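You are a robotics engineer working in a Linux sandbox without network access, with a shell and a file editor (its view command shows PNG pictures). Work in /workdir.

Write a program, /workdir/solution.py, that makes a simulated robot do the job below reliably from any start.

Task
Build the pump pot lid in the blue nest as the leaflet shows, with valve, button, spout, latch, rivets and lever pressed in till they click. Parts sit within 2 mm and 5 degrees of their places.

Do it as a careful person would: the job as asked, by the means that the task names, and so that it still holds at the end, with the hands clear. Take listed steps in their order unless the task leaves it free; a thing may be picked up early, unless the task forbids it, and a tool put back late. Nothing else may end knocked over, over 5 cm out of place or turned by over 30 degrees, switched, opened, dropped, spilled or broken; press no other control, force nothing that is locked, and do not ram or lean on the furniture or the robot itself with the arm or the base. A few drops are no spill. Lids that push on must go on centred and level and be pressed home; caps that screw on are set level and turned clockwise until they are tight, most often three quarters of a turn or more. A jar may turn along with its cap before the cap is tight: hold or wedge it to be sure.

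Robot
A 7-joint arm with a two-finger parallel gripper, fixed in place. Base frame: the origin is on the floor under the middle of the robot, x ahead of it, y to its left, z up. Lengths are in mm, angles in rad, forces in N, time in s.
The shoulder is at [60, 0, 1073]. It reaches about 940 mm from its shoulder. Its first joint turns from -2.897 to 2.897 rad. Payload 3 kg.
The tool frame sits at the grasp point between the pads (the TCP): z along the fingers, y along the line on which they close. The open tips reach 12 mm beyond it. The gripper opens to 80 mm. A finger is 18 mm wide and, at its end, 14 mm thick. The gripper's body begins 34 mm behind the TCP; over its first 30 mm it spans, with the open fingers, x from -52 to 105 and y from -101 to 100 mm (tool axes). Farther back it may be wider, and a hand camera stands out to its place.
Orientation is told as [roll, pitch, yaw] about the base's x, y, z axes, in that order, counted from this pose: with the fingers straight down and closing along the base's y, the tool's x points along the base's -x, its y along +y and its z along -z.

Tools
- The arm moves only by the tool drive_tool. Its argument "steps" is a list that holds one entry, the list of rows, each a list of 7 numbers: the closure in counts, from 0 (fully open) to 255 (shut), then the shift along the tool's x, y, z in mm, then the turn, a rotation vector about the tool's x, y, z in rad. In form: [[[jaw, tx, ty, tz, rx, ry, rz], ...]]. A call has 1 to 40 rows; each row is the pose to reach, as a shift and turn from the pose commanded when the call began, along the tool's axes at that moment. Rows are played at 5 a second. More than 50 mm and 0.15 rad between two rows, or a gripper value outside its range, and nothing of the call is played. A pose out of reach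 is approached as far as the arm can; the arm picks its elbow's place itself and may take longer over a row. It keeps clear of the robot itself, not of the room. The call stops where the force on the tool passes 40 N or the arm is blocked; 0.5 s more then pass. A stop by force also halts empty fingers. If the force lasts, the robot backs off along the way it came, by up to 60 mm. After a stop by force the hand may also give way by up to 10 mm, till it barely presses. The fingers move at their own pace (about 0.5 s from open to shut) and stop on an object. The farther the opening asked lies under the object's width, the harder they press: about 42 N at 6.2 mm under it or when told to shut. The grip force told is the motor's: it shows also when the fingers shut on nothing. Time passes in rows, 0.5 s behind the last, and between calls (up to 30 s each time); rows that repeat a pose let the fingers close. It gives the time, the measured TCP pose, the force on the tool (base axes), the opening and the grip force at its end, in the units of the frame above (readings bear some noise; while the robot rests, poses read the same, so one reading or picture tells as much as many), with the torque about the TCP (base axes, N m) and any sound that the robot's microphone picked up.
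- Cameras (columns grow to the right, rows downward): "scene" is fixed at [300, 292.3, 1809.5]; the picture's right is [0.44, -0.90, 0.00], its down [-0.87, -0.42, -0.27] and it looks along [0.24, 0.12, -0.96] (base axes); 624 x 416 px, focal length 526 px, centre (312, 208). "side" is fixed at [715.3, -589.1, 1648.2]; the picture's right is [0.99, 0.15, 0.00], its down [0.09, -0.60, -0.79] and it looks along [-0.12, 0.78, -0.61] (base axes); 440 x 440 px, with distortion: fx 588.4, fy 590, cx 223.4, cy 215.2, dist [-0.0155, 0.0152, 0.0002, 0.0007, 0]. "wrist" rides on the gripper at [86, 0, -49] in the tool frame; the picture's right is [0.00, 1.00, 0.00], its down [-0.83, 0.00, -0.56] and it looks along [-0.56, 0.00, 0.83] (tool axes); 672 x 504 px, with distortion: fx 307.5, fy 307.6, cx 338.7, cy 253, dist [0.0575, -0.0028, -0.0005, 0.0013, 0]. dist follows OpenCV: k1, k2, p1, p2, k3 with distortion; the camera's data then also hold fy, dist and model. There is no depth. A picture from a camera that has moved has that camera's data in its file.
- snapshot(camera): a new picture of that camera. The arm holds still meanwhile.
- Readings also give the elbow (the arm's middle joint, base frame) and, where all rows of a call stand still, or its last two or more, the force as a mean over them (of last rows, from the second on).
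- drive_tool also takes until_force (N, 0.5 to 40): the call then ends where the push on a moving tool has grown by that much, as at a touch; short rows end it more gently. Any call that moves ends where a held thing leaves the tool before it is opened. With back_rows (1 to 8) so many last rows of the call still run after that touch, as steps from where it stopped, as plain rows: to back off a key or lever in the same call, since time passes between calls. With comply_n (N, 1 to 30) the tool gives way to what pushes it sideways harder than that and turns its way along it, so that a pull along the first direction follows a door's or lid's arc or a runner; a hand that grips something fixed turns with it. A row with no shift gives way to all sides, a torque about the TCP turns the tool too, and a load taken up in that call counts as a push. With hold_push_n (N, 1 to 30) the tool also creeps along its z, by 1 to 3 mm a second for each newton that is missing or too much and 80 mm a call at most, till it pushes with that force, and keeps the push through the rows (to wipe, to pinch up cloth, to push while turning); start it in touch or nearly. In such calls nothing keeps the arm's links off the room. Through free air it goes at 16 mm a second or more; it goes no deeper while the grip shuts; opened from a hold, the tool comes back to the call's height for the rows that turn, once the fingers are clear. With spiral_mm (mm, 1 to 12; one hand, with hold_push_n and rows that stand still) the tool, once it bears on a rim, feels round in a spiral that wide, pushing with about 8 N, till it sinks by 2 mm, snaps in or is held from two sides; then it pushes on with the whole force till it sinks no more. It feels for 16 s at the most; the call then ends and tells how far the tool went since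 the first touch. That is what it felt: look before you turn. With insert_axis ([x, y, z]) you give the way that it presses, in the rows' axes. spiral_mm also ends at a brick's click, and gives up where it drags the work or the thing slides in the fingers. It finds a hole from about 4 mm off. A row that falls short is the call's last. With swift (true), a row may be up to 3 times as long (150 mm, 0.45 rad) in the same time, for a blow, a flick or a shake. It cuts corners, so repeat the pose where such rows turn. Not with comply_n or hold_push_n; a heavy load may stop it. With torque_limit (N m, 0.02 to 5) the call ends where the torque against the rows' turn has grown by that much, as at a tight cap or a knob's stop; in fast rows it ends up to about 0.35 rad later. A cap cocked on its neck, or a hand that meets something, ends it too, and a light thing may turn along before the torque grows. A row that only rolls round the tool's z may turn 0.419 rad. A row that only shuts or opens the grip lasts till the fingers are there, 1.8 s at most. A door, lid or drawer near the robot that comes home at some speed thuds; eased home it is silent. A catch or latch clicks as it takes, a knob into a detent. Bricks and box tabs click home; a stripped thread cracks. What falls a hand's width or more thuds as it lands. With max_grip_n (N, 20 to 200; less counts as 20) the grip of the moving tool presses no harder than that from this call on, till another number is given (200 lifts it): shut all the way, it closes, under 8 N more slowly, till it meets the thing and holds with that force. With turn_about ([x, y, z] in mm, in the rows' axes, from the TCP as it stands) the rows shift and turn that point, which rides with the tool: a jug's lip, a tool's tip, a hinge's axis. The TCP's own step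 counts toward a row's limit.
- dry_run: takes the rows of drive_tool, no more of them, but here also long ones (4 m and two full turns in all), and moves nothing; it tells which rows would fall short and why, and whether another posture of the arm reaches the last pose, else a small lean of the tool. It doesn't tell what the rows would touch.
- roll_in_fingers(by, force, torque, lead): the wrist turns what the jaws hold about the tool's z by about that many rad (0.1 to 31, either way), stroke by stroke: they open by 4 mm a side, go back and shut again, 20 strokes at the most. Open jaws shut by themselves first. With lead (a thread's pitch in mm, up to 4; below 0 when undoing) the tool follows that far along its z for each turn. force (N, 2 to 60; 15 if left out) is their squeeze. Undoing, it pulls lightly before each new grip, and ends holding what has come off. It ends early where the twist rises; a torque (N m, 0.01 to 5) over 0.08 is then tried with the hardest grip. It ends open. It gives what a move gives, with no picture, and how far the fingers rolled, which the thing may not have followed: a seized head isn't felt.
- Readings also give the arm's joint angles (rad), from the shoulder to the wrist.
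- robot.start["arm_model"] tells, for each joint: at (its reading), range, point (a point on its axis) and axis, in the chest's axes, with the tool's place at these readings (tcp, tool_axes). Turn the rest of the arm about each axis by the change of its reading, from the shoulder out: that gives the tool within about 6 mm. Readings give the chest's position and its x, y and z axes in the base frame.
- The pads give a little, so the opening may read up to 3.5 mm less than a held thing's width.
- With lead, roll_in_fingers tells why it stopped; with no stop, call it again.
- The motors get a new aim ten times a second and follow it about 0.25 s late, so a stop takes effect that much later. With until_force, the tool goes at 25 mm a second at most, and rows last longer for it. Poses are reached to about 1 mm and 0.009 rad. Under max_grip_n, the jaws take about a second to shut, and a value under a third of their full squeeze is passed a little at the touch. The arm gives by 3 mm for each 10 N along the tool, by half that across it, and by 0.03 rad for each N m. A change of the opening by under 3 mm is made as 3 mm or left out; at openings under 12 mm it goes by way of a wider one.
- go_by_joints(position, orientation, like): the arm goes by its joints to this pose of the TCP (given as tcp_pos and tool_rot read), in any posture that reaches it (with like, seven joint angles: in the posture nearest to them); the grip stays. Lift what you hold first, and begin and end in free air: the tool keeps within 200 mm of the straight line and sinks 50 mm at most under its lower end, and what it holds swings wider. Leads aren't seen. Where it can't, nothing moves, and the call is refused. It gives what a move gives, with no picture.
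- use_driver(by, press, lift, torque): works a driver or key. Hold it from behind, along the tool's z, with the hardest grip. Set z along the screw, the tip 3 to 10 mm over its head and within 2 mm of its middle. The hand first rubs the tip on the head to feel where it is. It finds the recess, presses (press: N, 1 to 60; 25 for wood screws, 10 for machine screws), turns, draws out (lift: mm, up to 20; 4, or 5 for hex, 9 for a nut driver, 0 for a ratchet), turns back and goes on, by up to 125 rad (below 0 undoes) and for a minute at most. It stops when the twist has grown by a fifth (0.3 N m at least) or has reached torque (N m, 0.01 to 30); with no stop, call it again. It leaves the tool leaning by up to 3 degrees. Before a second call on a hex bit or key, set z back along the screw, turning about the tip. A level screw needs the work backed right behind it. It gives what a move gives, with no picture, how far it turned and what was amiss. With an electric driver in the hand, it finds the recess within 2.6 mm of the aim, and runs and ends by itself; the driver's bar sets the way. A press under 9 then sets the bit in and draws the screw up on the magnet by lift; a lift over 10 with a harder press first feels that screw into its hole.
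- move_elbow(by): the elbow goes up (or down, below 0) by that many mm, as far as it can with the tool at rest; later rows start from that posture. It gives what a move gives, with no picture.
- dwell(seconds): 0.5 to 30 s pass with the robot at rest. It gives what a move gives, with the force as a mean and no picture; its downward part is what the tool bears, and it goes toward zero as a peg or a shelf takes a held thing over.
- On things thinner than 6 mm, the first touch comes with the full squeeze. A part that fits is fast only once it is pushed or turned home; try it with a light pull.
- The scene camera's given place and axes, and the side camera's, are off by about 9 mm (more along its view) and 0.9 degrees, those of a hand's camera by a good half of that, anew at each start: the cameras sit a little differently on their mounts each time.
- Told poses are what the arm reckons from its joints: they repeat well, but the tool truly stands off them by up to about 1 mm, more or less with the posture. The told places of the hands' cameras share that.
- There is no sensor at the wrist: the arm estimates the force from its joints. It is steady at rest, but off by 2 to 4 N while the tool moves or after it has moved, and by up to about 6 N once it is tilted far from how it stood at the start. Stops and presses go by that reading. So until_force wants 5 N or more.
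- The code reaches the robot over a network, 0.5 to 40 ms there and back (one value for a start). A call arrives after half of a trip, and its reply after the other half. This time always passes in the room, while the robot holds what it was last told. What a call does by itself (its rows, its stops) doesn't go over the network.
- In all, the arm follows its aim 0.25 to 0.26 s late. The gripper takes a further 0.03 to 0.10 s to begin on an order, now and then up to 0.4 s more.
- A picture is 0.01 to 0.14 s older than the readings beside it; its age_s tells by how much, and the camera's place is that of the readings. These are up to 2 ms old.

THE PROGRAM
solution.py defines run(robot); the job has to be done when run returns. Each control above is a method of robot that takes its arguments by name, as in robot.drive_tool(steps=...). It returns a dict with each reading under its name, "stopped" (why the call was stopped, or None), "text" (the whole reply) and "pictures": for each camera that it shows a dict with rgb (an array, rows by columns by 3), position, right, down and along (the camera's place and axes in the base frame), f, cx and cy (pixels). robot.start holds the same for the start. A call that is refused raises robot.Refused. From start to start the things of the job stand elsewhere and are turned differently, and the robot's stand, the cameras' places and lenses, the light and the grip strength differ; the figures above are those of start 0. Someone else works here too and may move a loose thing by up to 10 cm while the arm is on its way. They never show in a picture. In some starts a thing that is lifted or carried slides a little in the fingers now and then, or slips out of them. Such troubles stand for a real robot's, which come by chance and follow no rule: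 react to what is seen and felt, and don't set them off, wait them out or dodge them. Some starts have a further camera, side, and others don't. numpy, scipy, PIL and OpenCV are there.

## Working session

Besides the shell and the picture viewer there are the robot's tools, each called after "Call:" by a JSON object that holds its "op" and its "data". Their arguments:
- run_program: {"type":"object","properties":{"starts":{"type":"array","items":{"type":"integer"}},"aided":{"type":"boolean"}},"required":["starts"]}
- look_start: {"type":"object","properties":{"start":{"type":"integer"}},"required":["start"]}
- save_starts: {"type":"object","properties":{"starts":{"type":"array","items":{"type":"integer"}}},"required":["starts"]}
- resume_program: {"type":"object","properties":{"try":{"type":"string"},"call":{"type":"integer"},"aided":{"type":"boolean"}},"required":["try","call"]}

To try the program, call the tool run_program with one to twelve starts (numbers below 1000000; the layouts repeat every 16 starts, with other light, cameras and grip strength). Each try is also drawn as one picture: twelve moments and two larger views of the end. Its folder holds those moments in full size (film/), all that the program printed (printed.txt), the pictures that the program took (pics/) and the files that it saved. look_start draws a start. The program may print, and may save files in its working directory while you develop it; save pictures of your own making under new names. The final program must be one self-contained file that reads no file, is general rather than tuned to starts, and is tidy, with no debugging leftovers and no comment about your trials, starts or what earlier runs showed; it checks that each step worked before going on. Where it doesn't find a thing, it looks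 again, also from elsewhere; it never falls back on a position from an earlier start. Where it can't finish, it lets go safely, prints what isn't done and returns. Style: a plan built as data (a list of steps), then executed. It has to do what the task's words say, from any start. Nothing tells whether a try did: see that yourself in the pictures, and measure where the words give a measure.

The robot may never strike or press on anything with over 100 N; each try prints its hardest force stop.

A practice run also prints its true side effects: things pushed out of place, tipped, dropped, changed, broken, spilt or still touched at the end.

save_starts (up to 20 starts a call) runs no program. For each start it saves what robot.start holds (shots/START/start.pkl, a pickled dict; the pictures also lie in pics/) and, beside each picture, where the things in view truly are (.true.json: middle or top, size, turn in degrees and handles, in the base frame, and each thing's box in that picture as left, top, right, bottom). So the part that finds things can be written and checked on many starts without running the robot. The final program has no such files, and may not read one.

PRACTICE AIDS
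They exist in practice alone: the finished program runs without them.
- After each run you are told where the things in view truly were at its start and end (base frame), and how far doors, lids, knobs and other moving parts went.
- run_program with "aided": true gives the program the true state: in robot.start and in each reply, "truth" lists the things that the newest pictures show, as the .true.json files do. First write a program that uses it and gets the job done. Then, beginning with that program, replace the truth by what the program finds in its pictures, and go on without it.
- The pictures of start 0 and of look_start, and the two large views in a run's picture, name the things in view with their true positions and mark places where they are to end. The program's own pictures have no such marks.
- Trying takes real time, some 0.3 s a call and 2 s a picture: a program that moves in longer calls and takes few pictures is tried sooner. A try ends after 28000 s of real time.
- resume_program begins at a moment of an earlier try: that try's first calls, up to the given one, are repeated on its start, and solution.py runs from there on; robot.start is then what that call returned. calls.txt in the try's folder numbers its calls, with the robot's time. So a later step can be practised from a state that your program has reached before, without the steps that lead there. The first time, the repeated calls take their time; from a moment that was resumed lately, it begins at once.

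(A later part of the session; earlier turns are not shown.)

```bash
cd /workdir/dev; cat p10_geom.py p20_shape.py p30_view.py p40_parts.py
```

```text
import dataclasses
import functools
import itertools
import math

import cv2
import numpy as np
from scipy.spatial.transform import Rotation

# ---------------------------------------------------------------------------
# Poses: 4 x 4 matrices, mm and rad
# ---------------------------------------------------------------------------

X, Y, Z = np.eye(3)


def pose(rotation=None, place=(0.0, 0.0, 0.0)):
    out = np.eye(4)
    if rotation is not None:
        out[:3, :3] = rotation
    out[:3, 3] = place
    return out


def shift(x, y=0.0, z=0.0):
    return pose(place=x if np.ndim(x) else (x, y, z))


def turn(vector):
    return pose(cv2.Rodrigues(np.asarray(vector, float))[0])


def level(x, y, z, yaw=0.0):
    return shift(x, y, z) @ turn(Z * yaw)


def inverse(a):
    return np.linalg.inv(a)


def apply(a, points):
    return np.asarray(points, float) @ a[:3, :3].T + a[:3, 3]


def rotvec(a):
    return Rotation.from_matrix(a[:3, :3]).as_rotvec()


def nudge(a, step):
    """The pose shifted by step[:3] and turned by step[3:] about its own origin, in the outer axes."""
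    return pose(turn(step[3:])[:3, :3] @ a[:3, :3], a[:3, 3] + step[:3])


def difference(a, b):
    """The step that nudges b onto a."""
    return np.r_[a[:3, 3] - b[:3, 3], rotvec(a @ inverse(b))]


def norm(vector):
    return float(np.linalg.norm(vector))


def unit(vector):
    vector = np.asarray(vector, float)
    return vector / (np.sqrt(np.einsum("...i,...i", vector, vector))[..., None] + 1e-12)


def wrap(angle):
    return (angle + math.pi) % math.tau - math.pi


def bearing(vector):
    return math.atan2(vector[1], vector[0])


def polar(radius, angle):
    return np.array([radius * math.cos(angle), radius * math.sin(angle), 0.0])


def align(a, b):
    """The shortest turn that brings direction a onto direction b."""
    axis = np.cross(a, b)
    if norm(axis) < 1e-9 and np.dot(a, b) < 0:
        return turn(unit(np.cross(a, X if abs(a[0]) < 0.9 else Y)) * math.pi)
    return turn(unit(axis) * math.atan2(norm(axis), np.dot(a, b)))


# ---------------------------------------------------------------------------
# Shapes: solids, and the edges that a camera sees of them
# ---------------------------------------------------------------------------

def slab_span(start, way, low, high):
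    a, b = (low - start) / way, (high - start) / way
    return np.minimum(a, b), np.maximum(a, b)


def disc_span(x, y, way_x, way_y, radius):
    a = way_x * way_x + way_y * way_y
    b = x * way_x + y * way_y
    root = np.sqrt(np.maximum(b * b - a * (x * x + y * y - radius * radius), 0.0))
    return (-b - root) / a, (-b + root) / a


class Shape:
    """Upright tubes and boxes. Edges carry a sign: +1 where their inner side is the darker one.

    blur is the margin by which the solids are grown where they hide another thing.
    """

    def __init__(self, blur=-0.4, see_through=False):
        self.blur, self.see_through = blur, see_through
        self.tubes, self.boxes = np.zeros((0, 6)), np.zeros((0, 6))
        self.rods, self.edges = np.zeros((0, 7)), np.zeros((0, 7))

    def _add(self, points, tangents, sign):
        self.edges = np.vstack([self.edges, np.c_[points, tangents, np.full(len(points), sign)]])
        return self

    def ring(self, radius, z, at=(0, 0), sign=0, count=None):
        angles = np.linspace(0, math.tau, count or int(np.clip(radius * 3, 16, 96)), endpoint=False)
        c, s = np.cos(angles), np.sin(angles)
        return self._add(np.c_[at[0] + radius * c, at[1] + radius * s, z + 0 * c], np.c_[-s, c, 0 * c], sign)

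    def line(self, a, b, sign=0, count=None):
        a, b = np.array(a, float), np.array(b, float)
        count = count or int(np.clip(norm(b - a) / 1.5, 4, 30))
        share = (np.arange(count) + 1.0)[:, None] / (count + 1)
        return self._add(a + share * (b - a), np.tile(unit(b - a), (count, 1)), sign)

    def outline(self, corners, z, sign=0, count=None):
        for a, b in zip(corners, corners[1:]):
            self.line((*a, z), (*b, z), sign, count)
        return self

    def frame(self, x0, x1, y0, y1, z, sign=0, count=None):
        return self.outline([(x0, y0), (x1, y0), (x1, y1), (x0, y1), (x0, y0)], z, sign, count)

    def rod(self, radius, a, b, count=None):
        """A rounded surface about the line from a to b, whose outline depends on where it is seen from."""
        a, b = np.array(a, float), np.array(b, float)
        points = np.linspace(a, b, (count or int(np.clip(norm(b - a) / 1.2, 3, 16))) + 2)[1:-1]
        self.rods = np.vstack([self.rods, [(*point, *unit(b - a), radius) for point in points]])
        return self

    def flank(self, radius, z0, z1, at=(0, 0), count=None):
        return self.rod(radius, (*at, z0), (*at, z1), count)

    def tube(self, radius, z0, z1, at=(0, 0), bore=0.0):
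        self.tubes = np.vstack([self.tubes, (at[0], at[1], radius, bore, z0, z1)])
        return self

    def box(self, x0, x1, y0, y1, z0, z1):
        self.boxes = np.vstack([self.boxes, (x0, x1, y0, y1, z0, z1)])
        return self

    def block(self, x0, x1, y0, y1, z0, z1, count=None):
        """A box with all of its edges."""
        self.frame(x0, x1, y0, y1, z0, count=count).frame(x0, x1, y0, y1, z1, count=count)
        for x, y in ((x0, y0), (x1, y0), (x1, y1), (x0, y1)):
            self.line((x, y, z0), (x, y, z1), count=count)
        return self.box(x0, x1, y0, y1, z0, z1)

    def pillow(self, radius, x0, x1, y0, y1, z0, z1, count=None):
        """A box with rounded edges."""
        outer = np.array([(x0, x1), (y0, y1), (z0, z1)], float)
        inner = outer + (radius, -radius)
        for a, b in itertools.combinations(itertools.product(*inner), 2):
            if np.count_nonzero(np.subtract(a, b)) == 1:
                self.rod(radius, a, b, count)
        for axis in range(3):
            self.box(*np.where(np.arange(3)[:, None] == axis, outer, inner).ravel())
        return self

    def hulls(self):
        return list(self.skins(25.0))

    def bounds(self):
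        points = np.vstack(self.hulls)
        return points.min(0), points.max(0)

    def contour(self, eye):
        """Rows of point, tangent and sign for all edges and for the rods' outlines as seen from the eye."""
        points, axes, radius = self.rods[:, :3], self.rods[:, 3:6], self.rods[:, 6:]
        toward = eye - points - axes * ((eye - points) * axes).sum(1)[:, None]
        cosine = np.minimum(radius / (np.linalg.norm(toward, axis=1)[:, None] + 1e-9), 1)
        forward, aside = unit(toward) * cosine, np.cross(axes, unit(toward)) * np.sqrt(1 - cosine ** 2)
        return np.concatenate([self.edges, *(np.c_[points + radius * (forward + side * aside), axes, 0 * radius]
                                             for side in (-1, 1))])

    def may_hide(self, centre, radius, eye):
        """Whether the solids come near the way from the eye to a ball."""
        low, high = self.bounds
        near, far = slab_span(centre, eye - centre + 1e-9, low - radius - 1, high + radius + 1)
        return not self.see_through and max(near.max(), 0) < min(far.min(), 1)

    def hides(self, points, eye, grow=-0.15):
        """Which points have some of the solids, grown by a margin, between them and the eye."""
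        hidden = np.zeros(len(points), bool)
        starts, ways = points.T, unit(eye - points).T + 1e-9
        if len(self.boxes):
            near, far = 0.0, np.inf
            for start, way, (low, high) in zip(starts, ways, self.boxes.T.reshape(3, 2, -1, 1)):
                enter, leave = slab_span(start, way, low - grow, high + grow)
                near, far = np.maximum(near, enter), np.minimum(far, leave)
            hidden |= (far - near > 0.05).any(0)
        if len(self.tubes):
            x, y, radius, bore, z0, z1 = self.tubes.T[..., None]
            near, far = slab_span(starts[2], ways[2], z0 - grow, z1 + grow)
            enter, leave = disc_span(starts[0] - x, starts[1] - y, ways[0], ways[1], radius + grow)
            near, far = np.maximum(np.maximum(near, enter), 0), np.minimum(far, leave)
            enter, leave = disc_span(starts[0] - x, starts[1] - y, ways[0], ways[1], (bore - grow) * (bore > 0))
            hollow = np.maximum(np.minimum(far, leave) - np.maximum(near, enter), 0)
            hidden |= (far - near - hollow > 0.05).any(0)
        return hidden

    def distance(self, points):
        """How far each point is from the solids; below 0 inside."""
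        x0, x1, y0, y1, z0, z1 = self.boxes.T[..., None]
        x, y, radius, bore, bottom, top = self.tubes.T[..., None]
        px, py, pz = points.T
        r = np.hypot(px - x, py - y)
        gaps = np.concatenate([[np.maximum(x0 - px, px - x1), np.maximum(y0 - py, py - y1), np.maximum(z0 - pz, pz - z1)],
                               [r - radius, np.where(bore > 0, bore - r, -np.inf), np.maximum(bottom - pz, pz - top)]], 1)
        return (np.sqrt((np.maximum(gaps, 0) ** 2).sum(0)) + np.minimum(gaps.max(0), 0)).min(0)

    def height(self, points):
        """The top of the solids over each point; 0 beside them."""
        px, py, top = points[..., 0], points[..., 1], np.zeros(points.shape[:-1])
        for x0, x1, y0, y1, _, z1 in self.boxes:
            top = np.maximum(top, z1 * ((px > x0) & (px < x1) & (py > y0) & (py < y1)))
        for x, y, radius, bore, _, z1 in self.tubes:
            r = np.hypot(px - x, py - y)
            top = np.maximum(top, z1 * ((r >= bore) & (r < radius)))
        return top

    def skins(self, pitch):
        """For each solid, points on its surface about pitch apart."""
        def spaced(low, high):
            return np.linspace(low, high, int(math.ceil((high - low) / pitch)) + 1)

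        for low, high in zip(self.boxes[:, ::2], self.boxes[:, 1::2]):
            grid = np.stack(np.meshgrid(*map(spaced, low, high)), -1).reshape(-1, 3)
            yield grid[(np.isclose(grid, low) | np.isclose(grid, high)).any(1)]
        for x, y, radius, _, z0, z1 in self.tubes:
            angles = np.linspace(0, math.tau, 4 * max(4, int(math.ceil(radius * 1.6 / pitch))), endpoint=False)
            yield np.vstack([np.c_[x + radius * np.cos(angles), y + radius * np.sin(angles), z + 0 * angles]
                             for z in spaced(z0, z1)])

    def skin(self, pitch):
        return np.vstack(list(self.skins(pitch)))

    def crust(self):
        """Points on all faces of the solids, under a millimetre apart."""
        faces = [Shape().tube(ring, z, z, (x, y)).skin(0.8) for x, y, radius, bore, *ends in self.tubes
                 for ring in np.arange(bore, radius, 0.8) for z in ends]
        return np.vstack([self.skin(0.8), *faces])


# ---------------------------------------------------------------------------
# Pictures, and fitting shapes to their edges
# ---------------------------------------------------------------------------

class View:
    """One picture with its camera. mount is how the camera truly sits against its told pose."""

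    def __init__(self, picture, mount=None):
        self.rgb = np.asarray(picture["rgb"], np.float32)
        self.tone = cv2.GaussianBlur(16.0 * np.sqrt(self.rgb + 8.0), (0, 0), 0.6)
        axes = Rotation.from_matrix(np.array([picture[k] for k in ("right", "down", "along")], float).T)
        self.told = pose(axes.as_matrix(), picture["position"])
        self.pose = self.told if mount is None else self.told @ mount
        self.focal = np.array([picture["f"], picture.get("fy", picture["f"])], float)
        self.centre = np.array([picture["cx"], picture["cy"]], float)
        self.dist = np.array(picture.get("dist", np.zeros(5)), float)
        self.fingers = []

    @property
    def eye(self):
        return self.pose[:3, 3]

    def project(self, points, camera=None):
        camera = self.pose if camera is None else camera
        local = (points - camera[:3, 3]) @ camera[:3, :3]
        depth = np.maximum(local[..., 2], 0.5 * np.hypot(local[..., 0], local[..., 1]) + 1e-6)
        x, y = local[..., 0] / depth, local[..., 1] / depth
        k1, k2, p1, p2, k3 = self.dist
        r2 = x * x + y * y
        gain = 1 + r2 * (k1 + r2 * (k2 + r2 * k3)) + 2 * (p1 * y + p2 * x)
        pixels = np.empty(np.shape(x) + (2,))
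        pixels[..., 0] = (x * gain + p2 * r2) * self.focal[0] + self.centre[0]
        pixels[..., 1] = (y * gain + p1 * r2) * self.focal[1] + self.centre[1]
        return pixels

    def rays(self, pixels):
        matrix = np.array([[self.focal[0], 0, self.centre[0]], [0, self.focal[1], self.centre[1]], [0, 0, 1]])
        flat = cv2.undistortPoints(np.asarray(pixels, float).reshape(-1, 1, 2), matrix, self.dist).reshape(-1, 2)
        return np.c_[flat, np.ones(len(flat))] @ self.pose[:3, :3].T

    def on_level(self, pixels, z):
        rays = self.rays(pixels)
        return self.eye + rays * (z - self.eye[2]) / rays[:, 2:]

    def within(self, pixels, margin=5):
        x, y, (rows, columns) = pixels[..., 0], pixels[..., 1], self.rgb.shape[:2]
        return (x > margin) & (y > margin) & (x < columns - 1 - margin) & (y < rows - 1 - margin)

    def sample(self, pixels, image=None):
        flat = pixels.reshape(-1, 2).astype(np.float32)
        grid = np.concatenate([flat, np.zeros((256 - len(flat) % 256, 2), np.float32)]).reshape(-1, 256, 2)
        image = self.tone if image is None else image
        values = cv2.remap(image, grid, None, cv2.INTER_LINEAR, borderMode=cv2.BORDER_REPLICATE)
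        return values.reshape(grid.shape[0] * 256, -1)[:len(flat)].reshape(pixels.shape[:-1] + image.shape[2:])

    def uncovered(self, others):
        """The picture's mask of what neither the fingers nor the other things may cover."""
        mask = np.ones(self.rgb.shape[:2], np.float32)
        for shape, where in (*others, *self.fingers):
            for points in shape.hulls:
                hull = cv2.convexHull(np.rint(self.project(apply(where, points))).astype(np.int32))
                cv2.fillConvexPoly(mask, hull, 0.0)
        return cv2.erode(mask, np.ones((3, 3)))

    def in_the_way(self, others, centre, radius):
        """Those of the other things and the fingers that may hide something of a ball."""
        return [(shape, where) for shape, where in (*others, *self.fingers)
                if shape.may_hide((centre - where[:3, 3]) @ where[:3, :3], radius, (self.eye - where[:3, 3]) @ where[:3, :3])]

    def open_to(self, points, screens):
        """Which points lie in the picture with none of the screens before them."""
        seen = self.within(self.project(points))
        for shape, where in screens:
            back = inverse(where)
            seen &= ~shape.hides(apply(back, points), apply(back, self.eye), shape.blur)
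        return seen

    def visible(self, shape, placed, screens=()):
        """The shape's edge rows that this picture shows."""
        eye = apply(inverse(placed), self.eye)
        rows = shape.contour(eye)
< truncated lines 342-449 >
...return moved(adjust(sights, spread, reaches))


def edge_match(views, part, placed, others=()):
    """How many of the part's edges, from 0 to 1, the pictures show where they should be."""
    marks = []
    for view in views:
        rows = view.visible(part.shape, placed, view.in_the_way(others, apply(placed, part.middle), part.radius))
        if len(rows) >= 12:
            offset, weight = view.find_edges(*view.trace(rows, placed), rows[:, 6], 2)
            marks.append(weight * np.exp(-0.5 * (offset / 0.9) ** 2))
    return float(np.concatenate(marks).mean()) if marks else 0.0


def colour_match(views, part, placed, others=()):
    marks = []
    for view, (colour, points) in itertools.product(views, part.paint):
        points = apply(placed, points)
        points = points[view.open_to(points, view.in_the_way(others, apply(placed, part.middle), part.radius))]
        if len(points):
            marks.append(colour_share(view.sample(view.project(points), view.rgb), colour))
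    return float(np.concatenate(marks).mean()) if marks else 0.9


def bench_around(views, part, placed, others):
    """How much, from 0 to 1, of what lies round the part is bare bench, known things aside."""
    marks = [np.ones(2)]
    for view in views:
        pixels = view.project(apply(placed, part.skin))
        centre = (pixels.min(0) + pixels.max(0)) / 2
        ways = circle_points(1, 0, 24)[:, :2]
        ring = centre + ways * (((pixels - centre) @ ways.T).max(0) + 6)[:, None]
        points = view.on_level(ring, apply(placed, part.skin)[:, 2].min() + 1)
        seen = view.open_to(points - 0.5 * Z, view.in_the_way(others, apply(placed, part.middle), 2 * part.radius + 20))
        marks.append(colour_share(view.sample(ring, view.rgb), "bench")[seen])
    return float(np.concatenate(marks).mean())


def agreement(views, part, placed, others=()):
    return edge_match(views, part, placed, others) * colour_match(views, part, placed, others)


def best_fit(views, part, placed, offsets, spread, others=(), axes=None):
    """The best of the fits that begin at the pose or at offsets from it, and its edge match."""
    fits = [fit(views, part, shift(offset) @ placed, spread, others, (3, 2, 2), axes) for offset in (0 * Z, *offsets)]
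    scores = [edge_match(views, part, where, others) for where in fits]
    best = np.argmax(np.array(scores) - 0.03 * (np.arange(len(fits)) > 0))
    return fits[best], scores[best]


def edge_maps(tone):
    """For eight directions, how much of an edge facing that way lies at or beside each pixel."""
    gx, gy = (cv2.Sobel(tone, cv2.CV_32F, *order, scale=0.125) for order in ((1, 0), (0, 1)))
    xx, xy, yy = (gx * gx).sum(2), (gx * gy).sum(2), (gy * gy).sum(2)
    strength = ramp(np.sqrt(xx + yy), 1.2, 6.0)
    maps = []
    for angle in np.arange(8) * math.pi / 8:
        c, s = math.cos(angle), math.sin(angle)
        facing = ((c * c * xx + 2 * c * s * xy + s * s * yy) / (xx + yy + 1e-6)) ** 4
        maps.append(cv2.GaussianBlur((strength * facing).astype(np.float32), (0, 0), 0.7))
    return np.array(maps)


def match(view, part, guesses, radius, others=(), keep=4):
    """Slides each guessed pose across the picture by up to radius; gives the best as (merit, pose)."""
    middle = apply(guesses[0], part.middle)
    screens = view.in_the_way(others, middle, part.radius)
    per_mm = view.focal[0] / norm(middle - view.eye)
    zoom = min(1.0, max(22.0, 0.45 * part.radius) / (part.radius * per_mm))
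    slide = int(math.ceil(radius * per_mm * zoom))
    half = slide + int(1.6 * part.radius * per_mm * zoom) + 4
    side = 2 * half + 1
    corner = view.project(middle) - half / zoom
    grid = corner + np.stack(np.meshgrid(*[np.arange(side)] * 2), -1) / zoom
    inside = view.within(grid, 0)
    maps = (edge_maps(view.sample(grid, cv2.GaussianBlur(view.tone, (0, 0), 0.4 / zoom))) * inside).ravel()
    rgb = view.sample(grid, view.rgb)
    shares = {colour: (colour_share(rgb, colour) * inside).ravel() for colour, _ in part.paint}
    steps = np.stack(np.meshgrid(*[np.arange(-slide, slide + 1)] * 2), -1).reshape(-1, 2)
    steps = steps[np.hypot(*steps.T) <= slide + 0.5]
    strides = steps[:, 1] * side + steps[:, 0]

    def cells(pixels):
        spot = np.clip(np.rint((pixels - corner) * zoom).astype(int), slide, side - 1 - slide)
        return (spot[:, 1] * side + spot[:, 0])[:, None]

    found = []
    for guess in guesses:
        colours = np.concatenate([shares[colour][cells(view.project(apply(guess, points))) + strides]
                                  for colour, points in part.paint]).mean(0)
        worth = np.flatnonzero(colours > max(0.25, colours.max() - 0.45))
        rows = view.visible(part.shape, guess, screens) if len(worth) else ()
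        if len(rows) < 12:
            continue
        pixels, normals = view.trace(rows[::1 + len(rows) // 130], guess)
        facing = np.rint(np.arctan2(normals[:, 1], normals[:, 0]) * 8 / math.pi).astype(int) % 8
        merit = maps[facing[:, None] * side * side + cells(pixels) + strides[worth]].mean(0) * colours[worth]
        found.append((merit.max(), guess, steps[worth[merit.argmax()]] / zoom))
    chosen = []
    for merit, guess, step in sorted(found, key=lambda entry: -entry[0]):
        if len(chosen) < keep and all(part.angle_between(guess, other) > 0.35 for _, other in chosen):
            middle = apply(guess, part.middle)
            chosen.append((merit, shift(view.on_level(view.project(middle) + step, middle[2])[0] - middle) @ guess))
    return chosen


# ---------------------------------------------------------------------------
# The jig, the rack and the parts. Each part's z points up once it is built in,
# and its -y toward the spout.
# ---------------------------------------------------------------------------

PLATE_TOP, NEST_TOP, RACK_TOP = 8.0, 26.0, 30.2
RIVET_PLACES = [polar(42, math.radians(degrees))[:2] for degrees in (60, 180, 300)]
RACK_HOLES = [(-77, -22), (-37, -22), (3, -22)]


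def circle_points(radius, z, count=12):
    return np.array([polar(radius, k * math.tau / count) + Z * z for k in range(count)])


def line_points(a, b, count=6):
    return np.linspace(np.array(a, float), np.array(b, float), count)


class Part:
    """A shape with its colours and the ways in which it rests on a flat top.

    rests are turns of the part; the first is the way in which it usually lies.
    peg is its length below its origin, of which proud stays out of the rack; holes are x, y and yaw there.
    """

    def __init__(self, name, shape, paint, rests=(np.eye(4),), round_=False, peg=0.0, proud=0.0, holes=()):
        self.name, self.shape, self.paint, self.round, self.peg, self.proud = name, shape, paint, round_, peg, proud
        self.sockets = [level(x, y, RACK_TOP + proud, yaw) for x, y, yaw in holes]
        self.skin = shape.skin(3.0)
        self.middle = (self.skin.min(0) + self.skin.max(0)) / 2
        self.radius = float(np.linalg.norm(self.skin - self.middle, axis=1).max())
        self.rests = []
        for rest in rests:
            middle = apply(rest, self.middle)
            self.rests.append(shift(-middle[0], -middle[1], -apply(rest, self.skin)[:, 2].min()) @ rest)

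    def crust(self):
        return self.shape.crust()

    def angle_between(self, a, b):
        if self.round:
            return math.acos(np.clip(a[:3, 2] @ b[:3, 2], -1, 1))
        return norm(rotvec(a @ inverse(b)))

    def resting_poses(self, place):
        """All the ways to rest with its middle over this place of a top."""
        count = 36 if self.radius < 40 else 60
        return [level(*place, yaw) @ rest for rest in self.rests
                for yaw in ([0.0] if self.round and abs(rest[2, 2]) > 0.9 else np.arange(count) * math.tau / count)]


UPRIGHT, UPSIDE_DOWN = np.eye(4), turn(X * math.pi)
ON_FRONT, ON_BACK = turn(X * math.pi / 2), turn(X * -math.pi / 2)
ON_RIGHT, ON_LEFT = turn(Y * math.pi / 2), turn(Y * -math.pi / 2)


def make_jig():
    shape = Shape().box(-62, 62, -98, 58, 0, PLATE_TOP).frame(-61.7, 61.7, -97.8, 57.6, PLATE_TOP)
    shape.tube(46, PLATE_TOP, NEST_TOP - 0.7, bore=22.6).ring(46, NEST_TOP - 0.7).ring(46, PLATE_TOP + 0.05)
    shape.flank(46, 9, 25).ring(22.6, PLATE_TOP + 0.05)
    for x in (-17, 17):
        shape.tube(4.5, PLATE_TOP, 47, (x, -68)).flank(4.45, 12, 42, (x, -68), 10)
    plate = np.array([(x, y, PLATE_TOP) for x in (-54, -40, 40, 54) for y in (-80, -60, 44)])
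    return Part("jig", shape, [("blue", circle_points(34, NEST_TOP)), ("pale", plate)])


def make_rack():
    shape = Shape().box(-99, 99, -42, 42, 0, RACK_TOP).box(-102, 102, -45, 45, 0, 4)
    shape.frame(-98.9, 98.9, -41.9, 41.9, RACK_TOP).frame(6.35, 27.65, 17, 23, RACK_TOP, 1)
    for at, radius in [(hole, 3.45) for hole in RACK_HOLES] + [((71, -12), 4.95), ((71, 4), 3.45)]:
        shape.ring(radius, RACK_TOP, at, 1, 20)
    top = np.array([(x, y, RACK_TOP) for x in (-57, -15, 45, 88) for y in (-33, -5, 33)])
    return Part("rack", shape, [("grey", top)])


def make_housing():
    shape = Shape().tube(51.7, 14, 58, bore=49.3).tube(51.7, 14, 18).tube(22, 0, 14).tube(11.7, 18, 28, bore=4.5)
    shape.ring(51.4, 58).ring(49.3, 58, sign=1).flank(51.8, 22, 55).ring(11.6, 28.05, sign=-1).ring(30.1, 23.7, count=40)
    for at in RIVET_PLACES:
        shape.tube(7, 18, 58, at, bore=4.2).ring(7, 58.05, at, -1, 24).ring(3.35, 57, at, 1, 14)
    shape.box(-12, 12, -91, -51, 22, 38).outline([(-12, -55), (-12, -90.9), (12, -90.9), (12, -55)], 38.05, count=16)
    shape.ring(4.8, 38.05, (0, -81), 1, 20).ring(3.35, 38.05, (0, -65), 1, 16)
    shape.line((-12, -91, 22), (-12, -55, 22), count=8).line((12, -91, 22), (12, -55, 22), count=8)
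    shape.box(-12.8, 12.8, 51, 63.5, 22, 48).outline([(12.8, 53), (12.8, 63.5), (-12.8, 63.5), (-12.8, 53)], 48.05, count=10)
    shape.frame(-10.5, 10.5, 55.3, 61.6, 48.05, 1, 7)
    body = np.vstack([circle_points(46, 45), circle_points(25, 25, 8), line_points((0, -58, 30), (0, -86, 30), 8)])
    return Part("housing", shape, [("dark", body)])


def make_cover():
    shape = Shape().tube(55, 0, 7.5, bore=52.3).tube(55, 7.5, 9.6, bore=26.2).tube(29.4, 9.6, 28.4, bore=26.2)
    shape.ring(55, 9.5).ring(55, 0.7).ring(29.4, 28.3).ring(26.2, 28.3).flank(29.4, 12, 27, count=8).ring(26.2, 8.7, sign=1)
    for at in RIVET_PLACES:
        shape.ring(3.3, 10.1, at, 1, 20)
    shape.frame(38.85, 45.15, -3.15, 3.15, 10.1, 1, 6)
    shape.outline([(0, -50.2), (5.6, -37), (-5.6, -37), (0, -50.2)], 10.1, -1, 12)
    arrow = np.array([(x, y, 10.1) for x, y in ((0, -39), (0, -41), (0, -43), (-1.5, -39.5), (1.5, -39.5))])
    return Part("cover", shape, [("blue", circle_points(49, 10, 14)), ("pale", arrow)])


def make_valve():
    shape = Shape().tube(9, 0, 11.2).tube(7.5, 11.2, 12.7).tube(4.5, -10, 0)
    shape.ring(9, 0.05).ring(9, 11.2).ring(7.5, 12.7).ring(2.1, 12.7, sign=1, count=10).flank(9, 0, 11).flank(4.5, -9, 0)
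    shape.ring(3.7, -10)
    return Part("valve", shape, [("green", circle_points(5, 6, 8))], [ON_RIGHT, UPSIDE_DOWN], True,
                peg=10, holes=[(-77.2, 18.2, 0)])


def make_spring():
    shape = Shape(see_through=True).tube(16.4, 1.4, 30.6, bore=14.2).tube(15.5, 0, 32, bore=15.1)
    shape.ring(16.5, 31, sign=-1).ring(14.1, 31, sign=1).ring(16.5, 1, sign=-1).ring(14.1, 1, sign=1)
    return Part("spring", shape, [("wire", np.vstack([circle_points(15.3, 30.8, 24), circle_points(15.3, 1.2, 8)]))],
                [UPRIGHT, ON_RIGHT], True)


def make_bellows():
    shape = Shape().tube(28, 0, 39.2).ring(28, 39).ring(28, 1.2).flank(28, 3, 37).ring(12.3, 39.6, sign=1)
    return Part("bellows", shape, [("pale", np.vstack([circle_points(21, 38), circle_points(24, 10, 8)]))],
                [UPRIGHT, ON_RIGHT], True)


def make_button():
    shape = Shape().tube(25, 0, 18.6).tube(18, 18.6, 21.7).tube(11.5, -7, 0)
    shape.ring(25.1, 18.6).ring(25.1, 0.3).flank(25.1, 1, 18, count=8).ring(17.8, 21.8)
    shape.ring(11.5, -7).flank(11.5, -7, 0)
    return Part("button", shape, [("grey", circle_points(21.5, 19))], [UPRIGHT, ON_RIGHT, UPSIDE_DOWN], True)


def make_spout():
    shape = Shape().box(-11, 11, -1, 24, 0.5, 11).box(-10.2, 10.2, -1, 23.5, 0, 11.6).box(-2, 2, -9, -1, 0, 11.6)
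    nose = [(2 + 8.2 * math.cos(angle), -0.8 - 8.2 * math.sin(angle)) for angle in np.linspace(0, math.pi / 2, 5)]
    for z in (0, 11.6):
        shape.outline([(-10.3, -1), (-10.3, 23.6), (10.3, 23.6), (10.3, -1)], z, count=7)
        shape.outline(nose + [(-x, y) for x, y in nose[::-1]], z, count=1)
    for side in (-1, 1):
        shape.tube(8.2, 0, 11.6, (2 * side, -0.8)).flank(8.2, 0, 11.6, (2 * side, -0.8), 4)
        shape.line((10.3 * side, 23.9, 0), (10.3 * side, 23.9, 11.6), count=4)
    for radius, length, at in ((4.6, 24.7, (0, 0)), (3.1, 10.7, (0, 16))):
        shape.tube(radius, 1.5 - length, 0, at).tube(radius - 1.3, -length, 1.5 - length, at)
        shape.flank(radius, 1.5 - length, -1, at).ring(radius - 1.3, -length, at).ring(radius, 1.5 - length, at, count=12)
    pins = np.vstack([line_points((0, 0, -8), (0, 0, -22)), line_points((0, 16, -5), (0, 16, -9), 3)])
    return Part("spout", shape, [("pale", pins)], [ON_RIGHT, ON_LEFT, UPSIDE_DOWN, ON_BACK],
                peg=24.7, holes=[(71, -12, 0)])


def make_latch():
    shape = Shape().block(-9.8, 9.8, -2.5, 2.5, -26.8, 0).pillow(2.6, -12, 12, -2.5, 11.4, 0, 13.2)
    body = np.vstack([line_points((x, 0, -24), (x, 0, -3), 4) for x in (-6, 6)] + [line_points((-8, 4, 6), (8, 4, 6), 4)])
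    return Part("latch", shape, [("red", body)], [ON_FRONT, ON_BACK, ON_RIGHT, ON_LEFT, UPSIDE_DOWN],
                peg=26.8, proud=10.3, holes=[(17, 20, 0), (17, 20, math.pi)])


def make_rivet():
    shape = Shape().tube(6.5, 0, 8.4).tube(4.9, 8.4, 10.1).tube(3, -12.5, 0).tube(1.6, -14.1, -12.5)
    shape.flank(6.5, 0, 8.4, count=8).ring(6.5, 0, count=24).ring(4.9, 10.1).ring(6.5, 8.4, count=12)
    shape.flank(3, -12.5, 0, count=10).ring(1.6, -14.1, count=10)
    body = np.vstack([line_points((0, 0, -11), (0, 0, -3), 4), circle_points(3, 5, 5)])
    return Part("rivet", shape, [("pale", body)], [ON_RIGHT, UPSIDE_DOWN], True,
                peg=14.1, holes=[(*hole, 0) for hole in RACK_HOLES])


def make_lever():
    shape = Shape().tube(7.5, 0, 12.4).tube(6.1, 12.4, 13.9).ring(7.5, 0.05).ring(7.5, 12.4).ring(6.1, 13.9)
    shape.flank(7.5, 0, 12.4).block(-4, 4, -22.2, -6.5, 0.8, 10.2).block(-2.9, 2.9, -2.9, 2.9, -9, 0, 3)
    body = np.vstack([circle_points(4, 7, 6), line_points((0, -9, 6), (0, -19, 6), 4)])
    return Part("lever", shape, [("yellow", body)], [ON_RIGHT, ON_LEFT, UPSIDE_DOWN],
                peg=9, holes=[(-33.1, 24.2, k * math.pi / 2) for k in range(4)])


JIG, RACK = make_jig(), make_rack()
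HOUSING, VALVE, SPRING, BELLOWS, BUTTON = make_housing(), make_valve(), make_spring(), make_bellows(), make_button()
SPOUT, LATCH, COVER, RIVET, LEVER = make_spout(), make_latch(), make_cover(), make_rivet(), make_lever()
```

```bash
cd /workdir/dev; sed -n 72,195p p30_view.py
```

```text
    def open_to(self, points, screens):
        """Which points lie in the picture with none of the screens before them."""
        seen = self.within(self.project(points))
        for shape, where in screens:
            back = inverse(where)
            seen &= ~shape.hides(apply(back, points), apply(back, self.eye), shape.blur)
        return seen

    def visible(self, shape, placed, screens=()):
        """The shape's edge rows that this picture shows."""
        eye = apply(inverse(placed), self.eye)
        rows = shape.contour(eye)
        rows = rows[~shape.hides(rows[:, :3], eye)]
        return rows[self.open_to(apply(placed, rows[:, :3]), screens)]

    def trace(self, rows, placed):
        """Pixels and outward normals of edge rows."""
        pixels = self.project(apply(placed, rows[:, :3]))
        along = unit(self.project(apply(placed, rows[:, :3] + 0.2 * rows[:, 3:6])) - pixels)
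        return pixels, np.c_[-along[:, 1], along[:, 0]]

    def find_edges(self, pixels, normals, signs, reach):
        """For each pixel the offset along its normal of the likeliest edge, and that edge's weight."""
        offsets = np.arange(-reach - 1.5, reach + 1.6, 0.5)
        along = np.c_[normals[:, 1], -normals[:, 0]]
        spots = (pixels[:, None, None] + offsets[None, :, None, None] * normals[:, None, None]
                 + np.array([-1.2, 0, 1.2])[None, None, :, None] * along[:, None, None])
        profile = self.sample(spots).mean(2)
        slope = profile[:, 2:] - profile[:, :-2]
        strength = np.linalg.norm(slope, axis=2)
        strength[slope.sum(2) * signs[:, None] < 0] = 0.0
        left, middle, right = strength[:, :-2], strength[:, 1:-1], strength[:, 2:]
        merit = np.where((middle >= left) & (middle > right), middle, 0.0)
        merit = merit * np.exp(-0.5 * (offsets[2:-2] / (0.7 * reach)) ** 2)
        best = (np.arange(len(pixels)), merit.argmax(1))
        bend = np.minimum(left[best] - 2 * middle[best] + right[best], -1e-6)
        offset = offsets[2:-2][best[1]] + 0.25 * np.clip((left[best] - right[best]) / bend, -2, 2)
        return offset, ramp(middle[best], 2.5, 9.0) * (merit[best] > 0)


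def ramp(value, low, high):
    return np.clip((value - low) / (high - low), 0.0, 1.0)


def colour_share(rgb, colour):
    """How much, from 0 to 1, each pixel is of the named colour."""
    r, g, b = np.moveaxis(rgb, -1, 0)
    high, low = rgb.max(-1), rgb.min(-1)
    scale = high + 15.0
    if colour == "red":
        return ramp((r - np.maximum(g, b)) / scale, 0.2, 0.36)
    if colour == "yellow":
        return ramp((np.minimum(r, g + 20) - b) / scale, 0.2, 0.36) * ramp(g / (r + 1), 0.55, 0.7)
    if colour == "blue":
        return ramp((b - r) / scale, 0.14, 0.28) * ramp((b - g) / scale, 0.0, 0.1)
    if colour == "green":
        return ramp((g - np.maximum(r, b)) / scale, 0.15, 0.28) * ramp((r - b) / scale, -0.14, -0.07) * ramp(g, 50, 80)
    if colour == "bench":
        return ramp((g - r) / scale, 0.04, 0.11) * ramp((g - b) / scale, -0.06, 0.0)
    if colour == "dark":
        return ramp((g - r) / scale, 0.16, 0.07) * ramp(high, 125, 85) * ramp((high - low) / scale, 0.32, 0.2)
    if colour == "wire":
        return ramp((g - r) / scale, 0.22, 0.1) * ramp(low, 45, 80)
    if colour == "grey":
        return ramp((high - low) / scale, 0.3, 0.2) * ramp((g - np.maximum(r, b)) / scale, 0.08, 0.03) * ramp(low, 30, 55)
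    return ramp((high - low) / scale, 0.28, 0.16) * ramp(low, 75, 120)


def adjust(sights, spread, reaches):
    """Finds the state that lays model edges on picture edges.

    sights(state) lists (view, camera pose, shape, shape's pose, things in the way);
    spread is how far each entry of the state is expected to be from 0.
    """
    spread = np.asarray(spread, float)
    state = np.zeros(len(spread))
    for reach in reaches:
        marks = []
        for view, camera, shape, placed, screens in sights(state):
            view.pose = camera
            rows = view.visible(shape, placed, screens)
            if len(rows) == 0:
                marks.append(None)
                continue
            pixels, normals = view.trace(rows, placed)
            offset, weight = view.find_edges(pixels, normals, rows[:, 6], reach)
            marks.append((rows[:, :3], pixels + offset[:, None] * normals, normals, weight))
        if all(mark is None for mark in marks):
            break

        def misses(at):
            return np.concatenate([((view.project(apply(placed, mark[0]), camera) - mark[1]) * mark[2]).sum(1)
                                   for (view, camera, _, placed, _), mark in zip(sights(at), marks) if mark])

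        weight = np.concatenate([mark[3] for mark in marks if mark])
        miss = misses(state)
        slopes = np.stack([misses(state + step) - miss for step in np.eye(len(state)) * 1e-4], 1) / 1e-4
        change = np.zeros(len(state))
        for width in (0.8, 0.5, 0.3, 0.25):
            trust = weight / (1 + ((miss + slopes @ change) / (width * reach)) ** 2) / (0.3 * reach + 0.5) ** 2
            change = -np.linalg.solve(slopes.T @ (slopes * trust[:, None]) + np.diag(spread ** -2.0),
                                      slopes.T @ (trust * miss) + state / spread ** 2)
        state = state + change
    return state


def fit(views, part, placed, spread, others=(), reaches=(5, 3, 2, 2), axes=None):
    """The part's pose, refined; spread holds for shifts and turns about its middle, in the given axes."""
    pivot = pose(None if axes is None else axes[:3, :3], apply(placed, part.middle))
    held = inverse(pivot) @ placed
    screens = [view.in_the_way(others, pivot[:3, 3], part.radius + 5) for view in views]

    def moved(state):
        return pivot @ nudge(np.eye(4), state) @ held

    def sights(state):
        where = moved(state)
        return [(view, view.pose, part.shape, where, hiding) for view, hiding in zip(views, screens)]

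    return moved(adjust(sights, spread, reaches))


def edge_match(views, part, placed, others=()):
    """How many of the part's edges, from 0 to 1, the pictures show where they should be."""
```

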